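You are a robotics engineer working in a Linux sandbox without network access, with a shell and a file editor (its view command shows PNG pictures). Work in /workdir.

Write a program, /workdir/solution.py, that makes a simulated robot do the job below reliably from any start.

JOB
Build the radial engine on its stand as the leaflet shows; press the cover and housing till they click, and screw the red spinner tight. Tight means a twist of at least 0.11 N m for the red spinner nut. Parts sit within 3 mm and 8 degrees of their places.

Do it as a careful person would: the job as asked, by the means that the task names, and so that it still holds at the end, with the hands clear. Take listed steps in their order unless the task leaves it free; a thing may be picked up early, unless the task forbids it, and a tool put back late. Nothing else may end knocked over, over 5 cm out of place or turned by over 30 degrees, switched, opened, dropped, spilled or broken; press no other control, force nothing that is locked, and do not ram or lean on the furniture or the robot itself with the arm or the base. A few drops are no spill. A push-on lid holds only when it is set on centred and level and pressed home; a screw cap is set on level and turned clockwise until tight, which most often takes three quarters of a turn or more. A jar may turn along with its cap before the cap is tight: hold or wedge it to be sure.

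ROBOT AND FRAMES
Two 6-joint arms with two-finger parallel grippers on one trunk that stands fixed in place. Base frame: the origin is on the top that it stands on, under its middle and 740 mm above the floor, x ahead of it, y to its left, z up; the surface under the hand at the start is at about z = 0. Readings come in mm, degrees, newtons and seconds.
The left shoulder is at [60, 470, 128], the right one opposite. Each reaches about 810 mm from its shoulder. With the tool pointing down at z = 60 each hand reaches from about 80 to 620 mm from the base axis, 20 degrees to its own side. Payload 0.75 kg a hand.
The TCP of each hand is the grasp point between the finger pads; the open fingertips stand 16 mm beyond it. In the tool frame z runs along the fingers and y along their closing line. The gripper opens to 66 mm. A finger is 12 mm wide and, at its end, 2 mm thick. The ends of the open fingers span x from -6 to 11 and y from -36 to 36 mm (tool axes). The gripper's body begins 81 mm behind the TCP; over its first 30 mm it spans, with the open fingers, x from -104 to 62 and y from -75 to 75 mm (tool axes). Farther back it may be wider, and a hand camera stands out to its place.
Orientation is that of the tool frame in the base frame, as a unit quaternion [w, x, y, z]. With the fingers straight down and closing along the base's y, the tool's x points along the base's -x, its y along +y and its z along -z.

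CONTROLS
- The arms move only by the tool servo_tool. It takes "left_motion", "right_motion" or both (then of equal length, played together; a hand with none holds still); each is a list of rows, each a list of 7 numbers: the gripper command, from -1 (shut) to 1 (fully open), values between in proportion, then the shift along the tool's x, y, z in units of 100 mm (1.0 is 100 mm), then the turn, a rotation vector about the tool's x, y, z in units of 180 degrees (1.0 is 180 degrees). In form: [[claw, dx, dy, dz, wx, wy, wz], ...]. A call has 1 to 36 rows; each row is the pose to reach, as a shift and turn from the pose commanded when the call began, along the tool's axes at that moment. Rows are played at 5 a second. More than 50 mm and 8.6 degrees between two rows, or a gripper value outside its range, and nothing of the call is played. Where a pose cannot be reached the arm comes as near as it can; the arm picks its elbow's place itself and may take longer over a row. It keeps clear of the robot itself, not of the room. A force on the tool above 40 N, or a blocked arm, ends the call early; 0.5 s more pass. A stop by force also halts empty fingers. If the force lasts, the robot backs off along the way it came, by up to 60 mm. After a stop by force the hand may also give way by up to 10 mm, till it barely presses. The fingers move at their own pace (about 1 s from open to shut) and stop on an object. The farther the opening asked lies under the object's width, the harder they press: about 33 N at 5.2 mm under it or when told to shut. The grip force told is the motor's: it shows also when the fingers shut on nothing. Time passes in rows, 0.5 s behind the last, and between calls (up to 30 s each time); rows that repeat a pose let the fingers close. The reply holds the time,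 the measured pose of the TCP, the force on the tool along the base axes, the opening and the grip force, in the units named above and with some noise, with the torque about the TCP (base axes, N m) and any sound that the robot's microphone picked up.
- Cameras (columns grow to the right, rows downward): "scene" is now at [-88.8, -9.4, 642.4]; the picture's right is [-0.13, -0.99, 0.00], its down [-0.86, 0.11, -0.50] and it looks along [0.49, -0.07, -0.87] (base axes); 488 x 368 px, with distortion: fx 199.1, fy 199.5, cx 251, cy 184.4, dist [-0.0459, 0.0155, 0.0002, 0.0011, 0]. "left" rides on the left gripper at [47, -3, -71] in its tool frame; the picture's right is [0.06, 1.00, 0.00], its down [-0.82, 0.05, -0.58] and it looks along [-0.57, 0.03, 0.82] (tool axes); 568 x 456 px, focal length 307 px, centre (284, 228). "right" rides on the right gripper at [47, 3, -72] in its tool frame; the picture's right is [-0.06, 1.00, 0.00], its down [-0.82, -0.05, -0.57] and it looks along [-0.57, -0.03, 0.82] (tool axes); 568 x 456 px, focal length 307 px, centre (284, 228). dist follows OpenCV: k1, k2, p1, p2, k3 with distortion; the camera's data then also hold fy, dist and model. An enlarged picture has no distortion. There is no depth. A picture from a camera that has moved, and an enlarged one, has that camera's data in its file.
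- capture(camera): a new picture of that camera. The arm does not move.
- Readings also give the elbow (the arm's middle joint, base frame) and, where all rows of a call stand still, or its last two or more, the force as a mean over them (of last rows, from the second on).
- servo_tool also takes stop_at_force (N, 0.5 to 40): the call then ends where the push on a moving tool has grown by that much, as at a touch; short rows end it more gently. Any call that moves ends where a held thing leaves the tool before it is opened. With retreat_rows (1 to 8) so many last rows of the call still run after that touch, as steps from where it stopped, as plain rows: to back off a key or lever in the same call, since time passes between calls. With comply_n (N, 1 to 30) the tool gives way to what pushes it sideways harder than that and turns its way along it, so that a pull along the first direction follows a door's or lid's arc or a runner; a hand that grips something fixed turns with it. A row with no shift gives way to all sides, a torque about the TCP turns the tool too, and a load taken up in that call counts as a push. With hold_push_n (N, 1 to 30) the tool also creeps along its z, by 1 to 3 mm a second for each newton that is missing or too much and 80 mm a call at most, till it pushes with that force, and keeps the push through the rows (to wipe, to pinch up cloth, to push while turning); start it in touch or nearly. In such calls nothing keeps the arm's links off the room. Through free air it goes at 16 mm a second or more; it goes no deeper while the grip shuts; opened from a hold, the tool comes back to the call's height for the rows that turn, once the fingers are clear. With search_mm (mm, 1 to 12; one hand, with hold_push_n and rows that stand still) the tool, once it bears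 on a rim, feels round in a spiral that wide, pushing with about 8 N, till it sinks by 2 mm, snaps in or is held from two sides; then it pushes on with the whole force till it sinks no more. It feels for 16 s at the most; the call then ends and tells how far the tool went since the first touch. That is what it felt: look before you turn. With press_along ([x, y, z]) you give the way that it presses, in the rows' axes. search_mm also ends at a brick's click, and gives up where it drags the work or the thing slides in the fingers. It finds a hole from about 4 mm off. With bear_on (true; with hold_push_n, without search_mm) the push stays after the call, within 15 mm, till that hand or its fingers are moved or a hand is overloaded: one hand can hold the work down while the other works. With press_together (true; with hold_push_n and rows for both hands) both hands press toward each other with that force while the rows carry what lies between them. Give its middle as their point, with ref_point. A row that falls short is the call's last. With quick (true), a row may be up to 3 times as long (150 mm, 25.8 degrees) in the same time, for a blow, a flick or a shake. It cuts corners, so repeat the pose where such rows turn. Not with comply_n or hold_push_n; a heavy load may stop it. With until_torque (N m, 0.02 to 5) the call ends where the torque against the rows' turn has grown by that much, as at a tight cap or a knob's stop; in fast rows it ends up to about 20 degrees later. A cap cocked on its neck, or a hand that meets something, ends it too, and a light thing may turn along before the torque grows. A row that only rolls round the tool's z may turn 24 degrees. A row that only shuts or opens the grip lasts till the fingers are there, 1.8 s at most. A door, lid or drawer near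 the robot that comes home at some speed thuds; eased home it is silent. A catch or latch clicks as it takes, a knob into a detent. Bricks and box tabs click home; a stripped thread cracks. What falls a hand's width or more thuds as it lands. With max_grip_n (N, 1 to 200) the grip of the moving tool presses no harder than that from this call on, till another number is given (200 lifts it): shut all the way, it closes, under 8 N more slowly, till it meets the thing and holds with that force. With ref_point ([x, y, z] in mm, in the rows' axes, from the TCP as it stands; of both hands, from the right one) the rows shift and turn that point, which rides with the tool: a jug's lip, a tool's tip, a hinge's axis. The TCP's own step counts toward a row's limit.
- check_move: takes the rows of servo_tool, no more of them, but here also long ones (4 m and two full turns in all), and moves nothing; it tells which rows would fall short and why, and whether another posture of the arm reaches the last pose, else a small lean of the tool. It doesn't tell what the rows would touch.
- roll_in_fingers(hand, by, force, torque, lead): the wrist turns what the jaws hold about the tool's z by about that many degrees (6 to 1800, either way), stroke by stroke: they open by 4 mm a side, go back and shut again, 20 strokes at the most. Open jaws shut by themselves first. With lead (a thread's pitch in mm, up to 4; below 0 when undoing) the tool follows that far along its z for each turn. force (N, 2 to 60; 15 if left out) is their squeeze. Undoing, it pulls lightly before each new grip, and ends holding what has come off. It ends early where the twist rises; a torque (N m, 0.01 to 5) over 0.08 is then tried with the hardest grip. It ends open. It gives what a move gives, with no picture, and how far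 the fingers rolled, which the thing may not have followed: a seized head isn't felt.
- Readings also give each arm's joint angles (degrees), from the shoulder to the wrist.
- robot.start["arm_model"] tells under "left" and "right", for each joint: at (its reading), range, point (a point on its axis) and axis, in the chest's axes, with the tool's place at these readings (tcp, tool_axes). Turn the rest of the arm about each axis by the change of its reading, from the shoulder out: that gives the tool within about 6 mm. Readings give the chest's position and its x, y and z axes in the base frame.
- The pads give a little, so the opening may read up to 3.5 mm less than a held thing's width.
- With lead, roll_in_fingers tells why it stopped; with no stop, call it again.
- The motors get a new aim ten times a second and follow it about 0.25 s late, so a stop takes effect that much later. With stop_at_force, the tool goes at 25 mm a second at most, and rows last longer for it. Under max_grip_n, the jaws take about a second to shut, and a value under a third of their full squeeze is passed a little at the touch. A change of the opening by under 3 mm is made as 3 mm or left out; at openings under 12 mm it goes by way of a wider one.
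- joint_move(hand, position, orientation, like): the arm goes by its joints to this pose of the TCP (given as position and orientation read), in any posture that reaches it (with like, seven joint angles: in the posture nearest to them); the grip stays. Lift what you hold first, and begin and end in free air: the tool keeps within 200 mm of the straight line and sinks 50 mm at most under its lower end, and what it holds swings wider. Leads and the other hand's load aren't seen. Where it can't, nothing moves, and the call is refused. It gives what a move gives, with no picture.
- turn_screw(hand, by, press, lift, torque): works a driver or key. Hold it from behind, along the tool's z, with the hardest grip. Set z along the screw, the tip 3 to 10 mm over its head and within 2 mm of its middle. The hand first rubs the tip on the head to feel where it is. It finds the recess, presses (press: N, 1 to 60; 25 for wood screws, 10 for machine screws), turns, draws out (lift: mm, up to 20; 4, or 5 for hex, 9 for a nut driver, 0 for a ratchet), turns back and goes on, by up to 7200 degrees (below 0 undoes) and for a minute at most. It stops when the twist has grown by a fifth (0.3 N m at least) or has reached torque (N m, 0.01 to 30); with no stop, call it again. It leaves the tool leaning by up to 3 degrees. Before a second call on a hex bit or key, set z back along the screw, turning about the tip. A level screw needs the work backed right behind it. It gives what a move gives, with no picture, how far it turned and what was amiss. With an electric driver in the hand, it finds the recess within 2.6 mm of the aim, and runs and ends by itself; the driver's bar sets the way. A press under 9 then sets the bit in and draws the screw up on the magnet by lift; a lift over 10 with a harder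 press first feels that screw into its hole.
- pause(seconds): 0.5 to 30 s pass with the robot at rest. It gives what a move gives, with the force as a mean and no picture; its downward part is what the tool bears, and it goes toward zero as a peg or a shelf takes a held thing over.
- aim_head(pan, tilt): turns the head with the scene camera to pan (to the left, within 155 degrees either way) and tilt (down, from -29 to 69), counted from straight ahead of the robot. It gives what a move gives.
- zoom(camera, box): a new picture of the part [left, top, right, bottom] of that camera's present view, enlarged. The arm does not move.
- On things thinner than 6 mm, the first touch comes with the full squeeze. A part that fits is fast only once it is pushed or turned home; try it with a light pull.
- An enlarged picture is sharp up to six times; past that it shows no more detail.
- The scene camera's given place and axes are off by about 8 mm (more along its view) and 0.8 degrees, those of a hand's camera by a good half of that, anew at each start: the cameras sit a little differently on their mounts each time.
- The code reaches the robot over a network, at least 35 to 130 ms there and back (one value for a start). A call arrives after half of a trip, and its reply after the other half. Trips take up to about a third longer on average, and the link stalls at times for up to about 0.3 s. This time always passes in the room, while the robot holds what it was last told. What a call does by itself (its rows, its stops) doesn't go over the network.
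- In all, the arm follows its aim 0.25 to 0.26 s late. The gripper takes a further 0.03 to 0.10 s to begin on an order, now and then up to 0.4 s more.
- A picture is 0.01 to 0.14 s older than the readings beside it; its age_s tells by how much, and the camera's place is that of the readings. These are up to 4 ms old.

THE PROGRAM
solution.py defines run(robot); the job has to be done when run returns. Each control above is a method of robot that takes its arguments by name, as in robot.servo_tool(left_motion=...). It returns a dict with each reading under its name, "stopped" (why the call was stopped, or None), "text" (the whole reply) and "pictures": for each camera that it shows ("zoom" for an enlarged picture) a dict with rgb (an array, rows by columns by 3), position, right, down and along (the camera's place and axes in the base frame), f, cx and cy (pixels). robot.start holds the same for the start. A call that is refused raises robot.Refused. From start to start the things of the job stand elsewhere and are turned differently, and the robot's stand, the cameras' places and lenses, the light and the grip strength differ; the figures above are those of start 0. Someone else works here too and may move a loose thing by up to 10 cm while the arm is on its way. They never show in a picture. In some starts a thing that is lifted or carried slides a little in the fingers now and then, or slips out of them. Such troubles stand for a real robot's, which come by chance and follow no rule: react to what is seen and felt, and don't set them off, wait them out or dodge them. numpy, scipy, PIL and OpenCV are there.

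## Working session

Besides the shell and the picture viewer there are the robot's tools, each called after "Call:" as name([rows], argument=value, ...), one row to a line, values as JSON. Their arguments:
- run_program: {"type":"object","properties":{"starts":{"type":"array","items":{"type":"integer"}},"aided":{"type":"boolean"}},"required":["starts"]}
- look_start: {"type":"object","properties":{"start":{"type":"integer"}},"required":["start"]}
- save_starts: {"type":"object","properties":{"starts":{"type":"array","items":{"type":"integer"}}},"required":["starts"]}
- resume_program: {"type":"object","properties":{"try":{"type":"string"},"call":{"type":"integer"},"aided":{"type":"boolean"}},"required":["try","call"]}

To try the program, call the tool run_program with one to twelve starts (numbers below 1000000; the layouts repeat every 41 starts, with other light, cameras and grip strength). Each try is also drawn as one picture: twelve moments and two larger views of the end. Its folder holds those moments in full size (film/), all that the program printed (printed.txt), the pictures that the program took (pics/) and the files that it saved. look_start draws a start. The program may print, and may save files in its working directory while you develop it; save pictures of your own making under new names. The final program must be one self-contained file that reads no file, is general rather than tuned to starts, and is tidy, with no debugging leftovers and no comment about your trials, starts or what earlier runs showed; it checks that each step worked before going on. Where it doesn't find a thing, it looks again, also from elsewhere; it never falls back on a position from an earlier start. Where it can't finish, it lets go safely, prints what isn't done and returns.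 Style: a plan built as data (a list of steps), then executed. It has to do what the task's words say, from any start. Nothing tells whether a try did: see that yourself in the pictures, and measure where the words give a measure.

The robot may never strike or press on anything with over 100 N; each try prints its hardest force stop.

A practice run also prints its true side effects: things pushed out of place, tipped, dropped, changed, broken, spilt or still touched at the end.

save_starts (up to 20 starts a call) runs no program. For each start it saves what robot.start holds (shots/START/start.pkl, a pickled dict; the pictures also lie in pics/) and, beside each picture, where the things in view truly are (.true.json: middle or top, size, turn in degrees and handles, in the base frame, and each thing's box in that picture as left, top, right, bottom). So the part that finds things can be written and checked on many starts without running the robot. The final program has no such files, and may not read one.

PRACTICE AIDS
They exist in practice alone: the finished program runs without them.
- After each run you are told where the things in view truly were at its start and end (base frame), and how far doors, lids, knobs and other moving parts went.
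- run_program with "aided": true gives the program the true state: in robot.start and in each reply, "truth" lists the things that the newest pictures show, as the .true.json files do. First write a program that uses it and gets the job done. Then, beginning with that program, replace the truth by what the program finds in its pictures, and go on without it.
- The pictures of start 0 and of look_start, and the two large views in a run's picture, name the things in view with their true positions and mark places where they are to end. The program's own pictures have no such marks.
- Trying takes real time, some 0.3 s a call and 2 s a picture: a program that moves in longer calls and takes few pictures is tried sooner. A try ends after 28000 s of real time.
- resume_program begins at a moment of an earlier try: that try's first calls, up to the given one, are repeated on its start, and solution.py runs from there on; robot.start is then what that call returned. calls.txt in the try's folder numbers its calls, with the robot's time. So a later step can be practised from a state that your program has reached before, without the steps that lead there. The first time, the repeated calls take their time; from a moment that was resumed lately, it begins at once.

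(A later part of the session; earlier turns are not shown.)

```bash
cd /workdir && cat dev/room.py && echo ------- && cat dev/mates.py && echo ------ && cat dev/mates5.py && echo ----- && cat dev/common.py && cat dev/x_yaw.py && cat dev/sumlog.py && ls runs | tail -30
```

```text
src=open('/workdir/dev/mates.py').read().split("if __name__")[0]; exec(src)
S=pickle.load(open('/workdir/dev/mates.pkl','rb'))
def seat_of(s):
    root=f"/workdir/runs/{s['d']}/pics/"; j=json.load(open(root+s['files'][0].replace('png','json'))); cam=pose(squared_up([j['right'],j['down'],j['along']]),j['position'])
    a=Arm.__new__(Arm); a.__dict__.update(s['arm']); tips=cam@inv(s['m0']); a.q=a.inverse(tips@inv(TIPS),a.joints_for(tips)[0])[0]; kind=KN[s['kind']]
    key=shift(*kind.key); seat=inv(s['stand'])@a.tips()@s['held']@key@inv(s['rel'])@inv(key)
    return min((x@t for x in kind.seats for t in kind.turns),key=lambda x:np.abs(untwist(inv(x)@seat)).sum()),a
if __name__=='__main__':
  for kind in ('gear','cylinder','cover','housing','propeller'):
    rows=[]; k=KN[kind]
    for s in S:
        if s['kind']!=kind or s['attempt']>2: continue
        seat,a=seat_of(s); eng=sum((KN[n].plain.at(p) for n,p in s['fitted']),STAND); at=(seat@inv(s['held']))[None]
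        t=eng.tris; dense=np.concatenate([t.reshape(-1,3),t.mean(1),(t[:,0]+t[:,1])/2,(t[:,1]+t[:,2])/2,(t[:,0]+t[:,2])/2])
        rows.append((clearance(at,eng.points(),k.width,k.width+3)[0],clearance(at,dense,k.width,k.width)[0],lean(at@DOWN)[0],s['ok'],s['d'][-3:]+'@'+str(s['n'])))
    r=np.array([x[:4] for x in rows],float); print(kind)
    for c,bins in ((0,[-9,-1,0,1,2,3,5,99]),(1,[-9,-1,0,1,2,3,5,99]),(2,[0,8,14,22,28,35,99])):
        print('  ',c,' '.join(f'{a}:{int(r[(r[:,c]>=a)&(r[:,c]<b),3].sum())}/{((r[:,c]>=a)&(r[:,c]<b)).sum()}' for a,b in pairs(bins)))
    print([(round(float(x[0]),1),round(float(x[1]),1),x[3],x[4]) for x in rows if x[1]<1.])
-------
exec(open('/workdir/dev/lib.py').read())
import os
KN={k.name:k for k in KINDS}
def vec(s): return np.array([float(x) for x in s.split()])
def samples(d):
    """every look before an insertion attempt, with its outcome"""
    root=f'/workdir/runs/{d}/'; L=open(root+'log.txt').read().split('\n'); out=[]
    s0=pickle.load(open(root+'s_0.pkl','rb')); m0={a['side']:a['mount'] for a in s0[1]}
    cur=None; attempt=0
    calls=[int(l.split()[0]) for l in open(root+'calls.txt') if l.split()[-1] in('capture','zoom')]
    files=sorted((f for f in os.listdir(root+'pics') if f.endswith('png') and not f.startswith('000')),key=lambda f:int(f.split('_')[0]))
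    assert len(calls)==len(files),(d,len(calls),len(files)); files=dict(zip(calls,files))
    for i,l in enumerate(L):
        m=re.match(r'\[(\d+)\] STEP (.*) t ',l)
        if m: st=pickle.load(open(root+f's_{m[1]}.pkl','rb')); attempt=0
        m=re.match(r'\[(\d+)\] +CHOOSE (\w+) ',l)
        if m: kind=KN[m[2]]; attempt=0
        m=re.match(r'\[(\d+)\] +held \[(.*)\] (\S+)',l)
        if m: held=DOWN@inv(twist(vec(m[2]))); width=float(m[3])
        m=re.match(r'\[(\d+)\] +both: stand \[(.*)\] rel \[(.*)\]',l)
        if m and 'lined up' in L[i+1] and 'both: stand' in l:
            n=int(m[1]); nxt=next((x for x in L[i+2:i+40] if 'home_in' in x or 'grip (' in x or 'Trouble' in x),'')
            ok='grip (' in nxt
            side=files[n-1].split('_')[1][:-4]
            if 1:
                out.append(dict(d=d,n=n,files=(files[n-1],files[n]),side=side,kind=kind.name,held=held,width=width,stand=twist(vec(m[2])),rel=twist(vec(m[3])),ok=ok,attempt=attempt,
                    arm=[a for a in st[1] if a['side']==side][0],m0=m0[side],fitted=st[4],lined=vec(re.search(r'lined up \[(.*)\]',L[i+1])[1])))
            attempt+=1
    return out
def setup(s):
    root=f"/workdir/runs/{s['d']}/pics/"; pics=[loadpic(root+f) for f in s['files']]
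    a=Arm.__new__(Arm); a.__dict__.update(s['arm']); tips=pics[0].camera@inv(s['m0'])
    a.q=a.inverse(tips@inv(TIPS),a.joints_for(tips)[0])[0]; a.width=s['width']; kind=KN[s['kind']]
    key=shift(*kind.key); seat=inv(s['stand'])@a.tips()@s['held']@key@inv(s['rel'])@inv(key)
    seats=[x@t for x in kind.seats for t in kind.turns]; best=min(seats,key=lambda x:np.abs(untwist(inv(x)@seat)).sum())
    load=inv(a.mount)@s['held']; stand=load@key@inv(s['rel'])@inv(key)@inv(best)
    return pics,a,kind,best,load,stand,[Part(KN[k],p) for k,p in s['fitted']]
if __name__=='__main__':
    S=[s for d in sorted(os.listdir('/workdir/runs')) if d[:3] in('036','040','041') for s in samples(d)]
    pickle.dump(S,open('/workdir/dev/mates.pkl','wb'))
    for k in KN: print(k,sum(s['kind']==k for s in S),sum(s['ok'] for s in S if s['kind']==k),'first',sum(s['ok'] for s in S if s['kind']==k and s['attempt']==0),sum(1 for s in S if s['kind']==k and s['attempt']==0))
------
src=open('/workdir/dev/mates.py').read().split("if __name__")[0]; exec(src)
S=pickle.load(open('/workdir/dev/mates.pkl','rb')); R=pickle.load(open('/workdir/dev/mates_r.pkl','rb'))
for kind in ('cylinder','cover','gear','housing'):
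    I=[i for i,s in enumerate(S) if s['kind']==kind]
    z=np.array([S[i]['stand'][2,3] for i in I])
    print(kind,'old z',np.percentile(z,[0,2,16,50,84,98,100]))
    for v in 'abd':
        D=np.array([R[i][v][1] for i in I]); print('   ',v,np.percentile(z+D[:,2],[0,2,16,50,84,98,100]))
    for i in I:
        if abs(R[i]['b'][1][2])>1.3 or (np.hypot(*R[i]['b'][1][:2])>1 and S[i]['ok']): print('      ',S[i]['d'],S[i]['n'],S[i]['ok'],S[i]['stand'][2,3].round(1),*[(round(R[i][v][0],2),R[i][v][1]) for v in 'abd'])
-----
import pickle,time,os,sys,functools,json,builtins,traceback
np.set_printoptions(precision=2,suppress=True,linewidth=200)
CALLS=[0]; LAST={}; CLOCK=[0.]; QUIET=['detect','verify','find_parts']; LOG=[]
def log(*a):
    if not LOG: LOG.append(open('log.txt','w'))
    builtins.print(f'[{CALLS[0]}]',*a,file=LOG[0],flush=True)
def print(*a):
    log(*a)
    if not str(a[0]).startswith('  '): builtins.print(f'[{CALLS[0]}]',*a)
def draw(pic,shape,T,cover=None,scale=1,col=(0,255,0),im=None,gamma=.7):
    if im is None:
        im=cv2.resize(pic.rgb,None,fx=scale,fy=scale,interpolation=cv2.INTER_CUBIC); im=(255*(im/255.)**gamma).astype(np.uint8)
    if shape is None: return im
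    P,D=pic.outline(shape,T,cover,gap=5/scale)
    for u in pic.project(apply(T,P))*scale: cv2.circle(im,(int(u[0]*8-4),int(u[1]*8-4)),4,col,-1,cv2.LINE_AA,3)
    return im
def _name(shape):
    for k in KINDS:
        if shape is k.shape: return k.name
    return 'stand'
_match=match
def match(pictures,shape,T,spread,give,cover=None,*a,**k):
    share,T1=_match(pictures,shape,T,spread,give,cover,*a,**k)
    who=sys._getframe(1).f_code.co_name
    if who=='sight': who=sys._getframe(2).f_code.co_name
    if who not in QUIET and pictures[0].size[0]<1000:
        log(f'      {who} {_name(shape)} {share:.2f}')
        if LAST.get('pic') is not pictures[0]: LAST.update(pic=pictures[0],ims=[draw(p,None,None) for p in pictures],n=0)
        for p,im in zip(pictures,LAST['ims']): draw(p,shape,T1,cover,1,((0,255,0),(255,0,255),(0,255,255))[LAST['n']%3],im)
        LAST['n']+=1; cv2.imwrite(f'd{CALLS[0]:04d}.jpg',np.hstack([cv2.resize(i,tuple(pictures[0].size)) for i in LAST['ims']])[:,:,::-1],[1,80])
    return share,T1
class Spy:
    def __init__(s,robot): s.r=robot; s.start=robot.start; s.Refused=robot.Refused; s.truth=robot.start.get('truth')
    def __getattr__(s,n):
        def call(**k):
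            CALLS[0]+=1
            try: rep=getattr(s.r,n)(**k)
            except s.Refused as e:
                log('REFUSED',n,e); raise
            CLOCK[0]=rep.get('t',CLOCK[0])
            if rep.get('truth') and n=='capture': s.truth=rep['truth']
            odd=[l for l in rep['text'].split('\n') if l and not l.startswith(('left_','right_','chest','head','t:','left joints','right joints'))] if n not in('capture','zoom') else []
            if odd: log(f'   {n} SAYS',odd)
            return rep
        return call
def trace(cls,name,fmt=None):
    f=getattr(cls,name)
    @functools.wraps(f)
    def g(self,*a,**k):
        r=f(self,*a,**k); fmt(self,a,r); return r
    setattr(cls,name,g)
    for i,st in enumerate(PLAN):
        if st[1] is f: PLAN[i]=(st[0],g,*st[2:])
def force(arm): return np.array(arm.reply[arm.side+'_contact_force'])
trace(Arm,'grip',lambda arm,a,r: log('   grip',a,arm.width))
trace(Arm,'push',lambda arm,a,r: log('   push',a,arm.tips()[:3,3],force(arm)))
trace(Arm,'roll',lambda arm,a,r: log('   roll',a,r,arm.q[5].round(1),arm.torque,arm.tips()[2,3].round(1)))
trace(Arm,'sink',lambda arm,a,r: log('   sink',np.round(a,1),force(arm),'load z',arm.carried()[2,3].round(1) if arm.load else ''))
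trace(Job,'home_in',lambda j,a,r: log('   home_in',untwist(inv(a[1])@a[0].tips()),force(a[0])))
trace(Job,'choose',lambda j,a,r: log('  CHOOSE',a[0].name,untwist(r[0].pose),'seat',round(float(heading(r[1]))),j.arms[r[2][0]].side,'grasp',a[0].headings[r[2][1]//len(a[0].tilts)],a[0].tilts[r[2][1]%len(a[0].tilts)]))
trace(Job,'see_load',lambda j,a,r: log('   held',untwist(inv(a[0].load.pose)@DOWN),a[0].width))
def _rel(j,arm,seat):
    k=arm.load.kind; return untwist(inv(j.stand@seat@shift(*k.key))@arm.carried()@shift(*k.key))
trace(Job,'see_both',lambda j,a,r: log('   both: stand',untwist(j.stand),'rel',_rel(j,*a)))
trace(Job,'line_up',lambda j,a,r: log('   lined up',_rel(j,a[0],inv(j.stand)@a[1]@a[0].load.pose)))
trace(Job,'see_seat',lambda j,a,r: log('   seat',None if r is None else untwist(inv(a[2])@r)))
trace(Job,'see_propeller',lambda j,a,r: log('   propeller',r))
trace(Job,'put_down',lambda j,a,r: print('put down',j.loose[-1].kind.name,untwist(j.loose[-1].pose)))
def _arm(j,s): return j.arms[s=='right']
trace(Job,'calibrate',lambda j,a,r: log('   calibrated',a,_arm(j,a[0]).bias,_arm(j,a[0]).base,untwist(_arm(j,a[0]).mount@inv(_arm(j,a[0]).rough_mount))))
_panorama=panorama
def panorama(robot,*a):
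    p=_panorama(robot,*a); cv2.imwrite(f'pan{CALLS[0]:04d}.png',p.rgb[:,:,::-1])
    json.dump(dict(f=p.f,cx=p.centre[0],cy=p.centre[1],position=p.camera[:3,3].tolist(),right=p.camera[:3,0].tolist(),down=p.camera[:3,1].tolist(),along=p.camera[:3,2].tolist(),truth=robot.truth),open(f'pan{CALLS[0]:04d}.json','w'))
    return p
NAMES={'finned cylinder':CYLINDER,'planet gear':GEAR,'crankcase cover':COVER,'blue gear housing':HOUSING,'wooden propeller':PROPELLER,'red spinner nut':SPINNER}
def true_parts(truth):
    out=[]
    for t in truth:
        if t['name'] in NAMES:
            k=NAMES[t['name']]; out.append(Part(k,shift(*t['centre'])@turn('z',t['yaw'])@up(-t['size'][2]/2)))
    return out
def _found(j,a,r):
    T=true_parts(j.robot.truth or []); off=np.r_[j.stand[:2,3]-[370.3,15.1]]
    log('   found',{k.name:j.missing(k) for k in KINDS if j.missing(k)} or 'all','stand',untwist(j.stand))
    if j.fitted or len(j.loose)<15:
        for p in j.loose: log('      ',p.kind.name,untwist(p.pose).round(0))
        for t in j.robot.truth or []:
            if t['name'] in NAMES and (t['centre'][2]<40 or t['tilt']>5): log('       true',t['name'],t['centre'],t['size'],t['yaw'],'tilt',t['tilt'])
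trace(Job,'collect',_found)
def _flat(p): return p and (p.kind.name,p.pose)
def _part(x): return x and Part({k.name:k for k in KINDS}[x[0]],x[1])
def save(job,step):
    st={k:v for k,v in job.__dict__.items() if k not in('robot','arms','busy','loose','fitted','engine','engine_points','doubted','aimed_at','tilts','chosen','shunned')}
    arms=[{**{k:v for k,v in a.__dict__.items() if k not in('robot','reply')},'load':_flat(a.load)} for a in job.arms]
    pickle.dump((st,arms,[a.side for a in job.busy],[_flat(p) for p in job.loose],[_flat(p) for p in job.fitted],CALLS[0],step),open(f's_{CALLS[0]}.pkl','wb'))
def load(robot,path):
    st,arms,busy,loose,fitted,CALLS[0],step=pickle.load(open(path,'rb')); job=Job.__new__(Job); job.__dict__.update(st); job.robot=robot; job.arms=[]
    for d in arms:
        a=Arm.__new__(Arm); a.__dict__.update(d); a.robot=robot; a.reply=robot.start; a.load=_part(a.load); job.arms.append(a)
    job.busy=[_arm(job,s) for s in busy]; job.loose=[_part(x) for x in loose]; job.fitted=[_part(x) for x in fitted]
    job.doubted=[]; job.shunned=[]; job.aimed_at=job.chosen=None; job.tilts=cycle((56,52,60)); job.remodel(); return job,step
_succeeds=succeeds; T0=time.time(); RESUME=None; STOP=None
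class Halt(Exception): pass
def succeeds(job,action,*a):
    name=next((st[0] for st in PLAN if st[1] is action and tuple(st[2:])==a),action.__name__)
    if name==STOP: raise Halt
    save(job,name); log('STEP',name,'t',CLOCK[0],'real',round(time.time()-T0))
    r=_succeeds(job,action,*a)
    if not r: print('failed:',name)
    return r
_run=run; _Job=Job
def run(robot):
    robot=Spy(robot)
    if RESUME:
        job,step=load(robot,RESUME); names=[st[0] for st in PLAN]
        if step in names: del PLAN[:names.index(step)]
        _Job.__init__=lambda s,r: s.__dict__.update(job.__dict__)
    try: _run(robot)
    except Halt: pass
    except Exception: log(traceback.format_exc()); raise
    print('end t',CLOCK[0],'real',round(time.time()-T0))
def _yaws(robot):
    t=robot.capture(camera='left').get('truth') or []
    d={x['name'].split()[-1]:(x['yaw'],x['centre'][2]) for x in t if any(w in x['name'] for w in('spinner','housing','propeller','cover'))}
    rel=(d['nut'][0]-d['housing'][0])%360 if 'nut' in d and 'housing' in d else None
    log('      YAWS',d,'nut-housing',rel)
_roll=Arm.roll
def roll(arm,angle,pace,**k):
    r=_roll(arm,angle,pace,**k)
    if angle>0: _yaws(arm.robot)
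    return r
Arm.roll=roll
trace(Job,'see_propeller',lambda j,a,r: _yaws(j.robot))
import sys,re
for d in sys.argv[1:]:
    L=open(f'/workdir/runs/{d}/log.txt').read().split('\n'); out=[]; low={}
    for l in L:
        m=re.match(r'\[(\d+)\] STEP (.*) t ',l)
        if m: out.append([m[2],int(m[1]),0,'']); continue
        if 'lined up' in l: out[-1][2]+=1
        if 'CHOOSE' in l: out[-1][3]=re.search(r'(left|right) grasp \d+ (-?\d+)',l); out[-1][3]=out[-1][3][1][0]+out[-1][3][2]
        m=re.match(r'\[(\d+)\] +(\w+) (\w+) (0\.\d+)$',l)
        if m: low.setdefault(m[2]+' '+m[3],[]).append((float(m[4]),int(m[1])))
    print(d,' '.join(f"{''.join(w[:3] for w in o[0].split() if w not in('fit','the','on','set','put','its','till','it','and'))[:7]}:{o[3]}x{o[2]}" for o in out if o[2]))
    print('   low:',', '.join(f'{k} {min(v)[0]}@{min(v)[1]}' for k,v in low.items() if min(v)[0]<.58))
    says=[re.sub(r'\s+',' ',l)[:150] for l in L if 'SAYS' in l and 'snap' not in l and 'pressed' not in l]
    print('   says:',len(says),*says[:4],sep='\n      ')
036_start94
036_start95
036_start96
037_start86
038_start86
039_start86
040_start123
040_start124
040_start125
040_start126
040_start127
040_start131
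040_start132
040_start137
040_start138
040_start139
040_start140
040_start142
041_start139
041_start140
041_start166
041_start167
041_start169
041_start170
041_start171
041_start174
041_start175
041_start176
041_start177
041_start182
```

```bash
cd /workdir && cp -r src src_041 && cat dev/ed.py && cat dev/lib.py && cat dev/mates4.py | head -40 && OMP_NUM_THREADS=1 python3 dev/room.py
```

```text
def sub(path, *pairs):
    path='/workdir/'+path; s=open(path).read()
    for a,b in zip(pairs[::2],pairs[1::2]):
        assert s.count(a)==1,(path,a,s.count(a))
        s=s.replace(a,b)
    open(path,'w').write(s)
def between(path,a,b,new):
    path='/workdir/'+path; s=open(path).read(); assert s.count(a)==1,(a,s.count(a)); i=s.index(a); j=s.index(b,i+1) if b else len(s)
    open(path,'w').write(s[:i]+new+s[j:])
import glob,pickle,sys,json,time
for _f in sorted(glob.glob('/workdir/src/[a-y]_*.py')):
    exec(compile(open(_f).read(),_f,'exec'))
np.set_printoptions(precision=2,suppress=True,linewidth=200)
def loadpic(path):
    j=json.load(open(path.replace('.png','.json'))); j['rgb']=cv2.imread(path)[:,:,::-1].copy(); return Picture(j)
def draw(pic,shape,T,cover=None,scale=1,col=(0,255,0),im=None,gamma=.7):
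    if im is None:
        im=cv2.resize(pic.rgb,None,fx=scale,fy=scale,interpolation=cv2.INTER_CUBIC); im=(255*(im/255.)**gamma).astype(np.uint8)
    if shape is None: return im
    P,D=pic.outline(shape,T,cover,gap=3.5/scale)
    for u in pic.project(apply(T,P))*scale: cv2.circle(im,(int(u[0]*8-4),int(u[1]*8-4)),4,col,-1,cv2.LINE_AA,3)
    return im
def tile(ims,cols,out='/workdir/m.png'):
    h=max(i.shape[0] for i in ims); w=max(i.shape[1] for i in ims)
    W=np.zeros((h*((len(ims)+cols-1)//cols),w*cols,3),np.uint8)
    for k,i in enumerate(ims): W[k//cols*h:k//cols*h+i.shape[0],k%cols*w:k%cols*w+i.shape[1]]=i
    cv2.imwrite(out,W[:,:,::-1])
def bundle(fn,par,free,views,reaches,camw=(.3,.5)):
    """views: [picture, pose]; fits the model's numbers and every view's pose"""
    par=dict(par); Ts=[v[1] for v in views]; T0=list(Ts)
    for R in reaches:
        sh=fn(**par); obs=[]; a,b=sh.edges[:,0],sh.edges[:,1]; L=np.linalg.norm(b-a,axis=1)+1e-9; U=(b-a)/L[:,None]
        for (pic,_),T in zip(views,Ts):
            P,D=pic.outline(sh,T,None,3)
            k=np.array([np.argmin(np.linalg.norm(p-a,axis=1)+np.linalg.norm(p-b,axis=1)-L+(1-U@d)) for p,d in zip(P,D)])
            t=np.linalg.norm(P-a[k],axis=1)/L[k]
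            uv,n=pic.normals(T,P,D); wh,sc=pic.crossings(uv,n,int(R+.99)); j=(sc*np.exp(-.5*(wh/R*1.3)**2)).argmax(1); ar=np.arange(len(j)); ok=sc[ar,j]>.3
            obs.append((pic,k[ok],t[ok],(uv+n*wh[ar,j][:,None])[ok],n[ok],np.sqrt(sc[ar,j][ok])))
        cache={}; x0=np.r_[[par[k] for k in free],np.zeros(6*len(views))]
        def f(x):
            key=tuple(x[:len(free)])
            if key not in cache: cache[key]=fn(**{**par,**dict(zip(free,x))}).edges
            e=cache[key]; xc=x[len(free):].reshape(-1,6); res=[]; pr=[]
            for (pic,k,t,tg,n,w),T,Tz,c in zip(obs,Ts,T0,xc):
                res.append(((pic.project(apply(T@twist(c),e[k,0]+(e[k,1]-e[k,0])*t[:,None]))-tg)*n).sum(1)*w)
                pr.append(untwist(inv(Tz)@T@twist(c))*np.repeat(camw,3))
            r=np.concatenate(res); c=max(.4,R/4); r=np.sign(r)*c*np.sqrt(np.log1p((r/c)**2))
            return np.r_[r,np.ravel(pr),.3*(x-x0)[:len(free)]]
        o=least_squares(f,x0,max_nfev=8,x_scale='jac')
        par.update(zip(free,o.x)); Ts=[T@twist(c) for T,c in zip(Ts,o.x[len(free):].reshape(-1,6))]
    sd=np.sqrt(np.diag(np.linalg.pinv(o.jac.T@o.jac)))
    print('rms',np.sqrt((o.fun**2).mean()).round(3),len(o.fun)); print(', '.join(f'{k}={par[k]:.2f}({s:.2f})' for k,s in zip(free,sd)))
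    return par,Ts
src=open('/workdir/dev/mates.py').read().split("if __name__")[0]; exec(src)
S=pickle.load(open('/workdir/dev/mates.pkl','rb')); R=pickle.load(open('/workdir/dev/mates_r.pkl','rb'))
def aside(s):
    k=KN[s['kind']]; a=s['attempt']
    return turn('z',137*a)[:2,0]*.9*k.slack*np.sqrt(max(a-1,0))
def seat_of(s):
    root=f"/workdir/runs/{s['d']}/pics/"; j=json.load(open(root+s['files'][0].replace('png','json'))); cam=pose(squared_up([j['right'],j['down'],j['along']]),j['position'])
    a=Arm.__new__(Arm); a.__dict__.update(s['arm']); tips=cam@inv(s['m0']); a.q=a.inverse(tips@inv(TIPS),a.joints_for(tips)[0])[0]; kind=KN[s['kind']]
    key=shift(*kind.key); seat=inv(s['stand'])@a.tips()@s['held']@key@inv(s['rel'])@inv(key)
    return min(((x,t) for x in kind.seats for t in kind.turns),key=lambda x:np.abs(untwist(inv(x[0]@x[1])@seat)).sum()),a
ims=[]
for kind,frame in (('cylinder',0),('gear',0),('housing',1),('gear',1),('cover',1),('cylinder',2)):
    im=np.full((500,500,3),255,np.uint8)
    for r in (50,100,200): cv2.circle(im,(250,250),r,(200,200,200),1)
    cv2.line(im,(0,250),(500,250),(200,200,200)); cv2.line(im,(250,0),(250,500),(200,200,200)); cv2.putText(im,f'{kind} {frame}',(5,20),0,.6,(0,0,0))
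    for s,r in zip(S,R):
        if s['kind']!=kind or (s['d'][:3]!='040' and s['attempt']>1): continue
        (seat,t),a=seat_of(s); e=np.r_[aside(s)-r['b' if kind=='cylinder' else 'd'][1][:2],0]
        if frame==2: e=e+np.r_[s['lined'][:2],0]*0+0; e[0]=s['lined'][5]-heading(inv(s['rel'])@s['rel'])*0; e=np.r_[s['lined'][4],s['lined'][3],0]
        elif frame==0: e=t[:3,:3]@e
        else: e=(inv(a.tips())@s['stand']@seat@t)[:3,:3]@e
        cv2.circle(im,(int(250+100*e[0]),int(250-100*e[1])),3,(0,160,0) if s['ok'] else (255,0,0),-1)
    ims.append(im)
tile(ims,3)
gear
   0 -9:3/7 -1:8/14 0:16/20 1:21/28 2:44/73 3:62/75 5:0/0
   1 -9:3/9 -1:13/19 0:20/25 1:45/68 2:38/58 3:35/38 5:0/0
   2 0:18/21 8:67/79 14:42/72 22:26/41 28:1/4 35:0/0
[(0.7, 0.2, True, 't88@494'), (0.9, 0.9, True, 't88@526'), (0.8, 0.8, True, 't88@532'), (0.8, 0.8, True, 't88@538'), (-0.3, -0.4, True, 't89@584'), (0.9, 0.8, True, 't89@618'), (0.9, 0.0, True, 't91@431'), (1.6, 0.7, True, 't92@396'), (0.7, -0.1, True, 't92@516'), (-0.3, -0.5, True, 't93@438'), (-0.7, -0.6, True, 't94@519'), (-1.0, -0.7, True, 't94@525'), (1.4, 0.6, True, 't95@467'), (1.3, 0.6, True, 't95@473'), (-1.0, -0.8, True, 't95@503'), (-1.0, -0.8, True, 't95@509'), (-0.6, -0.6, False, '125@610'), (-0.4, -0.4, True, '125@618'), (1.2, 0.3, True, '125@660'), (1.1, -0.1, True, '126@443'), (0.4, 0.5, False, '127@476'), (0.6, 0.6, True, '127@484'), (0.8, 0.7, True, '132@489'), (0.4, -1.7, True, '137@460'), (-0.8, -2.6, False, '138@514'), (-0.5, -2.3, True, '138@522'), (-0.1, -2.1, False, '140@951'), (-0.2, -2.2, False, '140@959'), (-1.0, -2.6, True, '140@969'), (1.8, 0.2, True, '142@442'), (0.1, 0.5, True, '139@501'), (2.2, 0.8, True, '140@475'), (2.0, 0.7, False, '167@441'), (1.8, 0.8, True, '167@449'), (0.7, 0.2, True, '167@489'), (-0.5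, -0.1, False, '171@524'), (-0.5, -0.1, False, '171@532'), (-0.5, -0.1, True, '171@540'), (0.9, 1.0, False, '174@603'), (0.3, 0.3, False, '174@611'), (0.5, 0.6, True, '174@619'), (-1.6, -1.5, False, '174@654'), (-1.6, -1.5, False, '174@665'), (-1.5, -1.5, False, '174@675'), (1.1, -0.6, True, '175@452'), (1.5, -0.1, False, '176@474'), (1.3, -0.1, False, '176@482'), (1.2, -0.1, True, '176@492'), (-1.2, -0.9, False, '177@503'), (-1.2, -0.9, True, '177@511'), (1.4, 0.9, True, '182@441'), (0.6, 0.5, False, '182@479'), (1.3, 1.0, True, '182@487')]
cylinder
   0 -9:1/2 -1:3/7 0:15/23 1:30/57 2:67/89 3:30/35 5:127/141
   1 -9:7/13 -1:22/41 0:35/51 1:22/38 2:30/35 3:30/35 5:127/141
   2 0:129/142 8:28/34 14:107/168 22:9/10 28:0/0 35:0/0
[(2.3, 0.8, True, 't18@322'), (1.4, -0.1, True, 't18@431'), (1.4, -0.1, True, 't18@439'), (1.7, 0.2, True, 't83@172'), (0.9, -0.6, True, 't86@170'), (0.7, -0.8, True, 't86@182'), (1.2, -0.3, True, 't86@192'), (1.0, 0.8, True, 't87@205'), (0.9, 0.7, True, 't87@215'), (1.0, 0.7, True, 't87@225'), (-1.5, -2.6, True, 't87@259'), (2.5, 1.0, True, 't87@298'), (0.5, -0.8, True, 't88@219'), (0.4, -0.8, True, 't88@231'), (1.8, 0.2, True, 't88@300'), (1.6, 0.1, True, 't88@306'), (1.6, 0.1, True, 't88@316'), (2.4, 0.9, True, 't91@196'), (2.3, 0.8, True, 't91@206'), (2.2, 0.7, True, 't91@216'), (2.4, 0.9, True, 't91@264'), (2.2, 0.7, True, 't91@276'), (-0.6, -2.0, True, 't91@344'), (1.1, -0.4, True, 't92@204'), (1.8, 0.3, True, 't92@283'), (1.1, -0.5, False, 't94@232'), (0.9, -0.6, False, 't94@244'), (1.3, -0.2, False, 't94@252'), (0.2, -1.3, True, 't94@341'), (0.2, -1.2, True, 't94@349'), (0.2, -1.3, True, 't94@359'), (2.4, 0.9, True, 't95@278'), (2.0, 0.5, True, 't95@318'), (1.9, 0.4, True, 't95@324'), (1.4, -0.0, True, 't96@174'), (-1.8, -1.8, False, '123@287'),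 (-0.2, -0.3, True, '123@301'), (2.3, 0.7, True, '123@335'), (1.9, 0.3, False, '124@161'), (1.9, 0.3, False, '124@171'), (0.9, -0.6, True, '126@205'), (1.0, -0.4, True, '127@198'), (0.0, -1.5, False, '131@234'), (-0.1, -1.6, False, '131@242'), (-0.2, -1.6, False, '131@250'), (2.2, 0.7, True, '131@296'), (1.6, 0.1, True, '132@259'), (1.6, 0.1, True, '132@295'), (2.1, 0.6, True, '137@165'), (1.9, 0.4, True, '137@202'), (2.5, 0.9, True, '138@133'), (1.9, 0.4, False, '138@212'), (1.6, 0.2, True, '138@224'), (1.9, 0.4, False, '139@218'), (1.8, 0.3, False, '139@230'), (1.7, 0.2, False, '139@246'), (0.6, -0.9, False, '139@320'), (0.5, -1.0, False, '139@328'), (0.5, -1.0, True, '139@338'), (2.1, 0.6, True, '140@249'), (1.4, -0.1, False, '140@290'), (1.2, -0.2, False, '140@304'), (1.1, -0.2, False, '140@312'), (1.4, -0.1, False, '140@446'), (1.2, -0.2, False, '140@458'), (1.2, -0.3, False, '140@466'), (2.4, 1.0, True, '142@159'), (-0.2, -1.7, True, '139@204'), (0.5, -1.0, True, '139@247'), (1.9, 0.6, True, '139@294'), (1.8, 0.3, False, '140@320'), (2.2, 0.7, True, '140@328'), (2.4, 0.7, False, '166@202'), (2.5, 0.9, True, '166@214'), (2.3, 0.7, False, '166@250'), (1.8, 0.3, False, '166@260'), (1.3, -0.1, True, '166@270'), (1.1, -0.4, True, '167@216'), (0.9, -0.7, False, '169@230'), (0.9, -0.6, False, '169@240'), (0.7, -0.8, True, '169@250'), (1.4, -0.1, False, '170@292'), (1.4, -0.2, False, '170@304'), (1.2, -0.3, False, '170@314'), (1.8, 0.3, False, '171@207'), (1.8, 0.3, False, '171@219'), (1.8, 0.2, False, '171@229'), (1.0, -0.3, False, '171@331'), (0.8, -0.5, True, '171@339'), (0.9, -0.7, False, '174@232'), (0.5, -0.9, True, '174@242'), (1.8, 0.5, True, '174@294'), (-0.1, -1.5, False, '174@322'), (-0.9, -2.3, False, '174@334'), (1.2, 0.1, True, '174@459'), (2.0, 0.5, True, '175@240'),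 (1.3, -0.3, False, '176@209'), (1.5, -0.0, True, '176@217'), (1.2, -0.3, True, '176@249'), (1.7, 0.2, False, '176@281'), (1.7, 0.2, False, '176@291'), (1.6, 0.1, False, '176@301'), (1.3, -0.2, True, '177@269'), (2.2, 0.7, True, '182@193'), (1.2, -0.3, True, '182@288')]
cover
   0 -9:0/0 -1:0/0 0:0/0 1:0/0 2:0/0 3:0/0 5:34/42
   1 -9:0/0 -1:0/0 0:0/0 1:0/0 2:0/0 3:3/3 5:31/39
   2 0:0/0 8:35/43 14:0/0 22:0/0 28:0/0 35:0/0
[]
housing
   0 -9:0/0 -1:0/0 0:0/0 1:0/0 2:0/0 3:0/0 5:0/0
   1 -9:0/0 -1:0/0 0:0/0 1:0/0 2:0/0 3:0/0 5:0/0
   2 0:0/0 8:39/62 14:3/4 22:0/0 28:0/0 35:0/0
[]
propeller
   0 -9:0/0 -1:0/0 0:0/0 1:6/6 2:14/16 3:10/12 5:7/7
   1 -9:0/0 -1:0/0 0:1/1 1:7/7 2:12/14 3:11/13 5:6/6
   2 0:0/0 8:7/7 14:29/33 22:0/0 28:1/1 35:0/0
[(1.3, 0.2, True, '182@592')]
```

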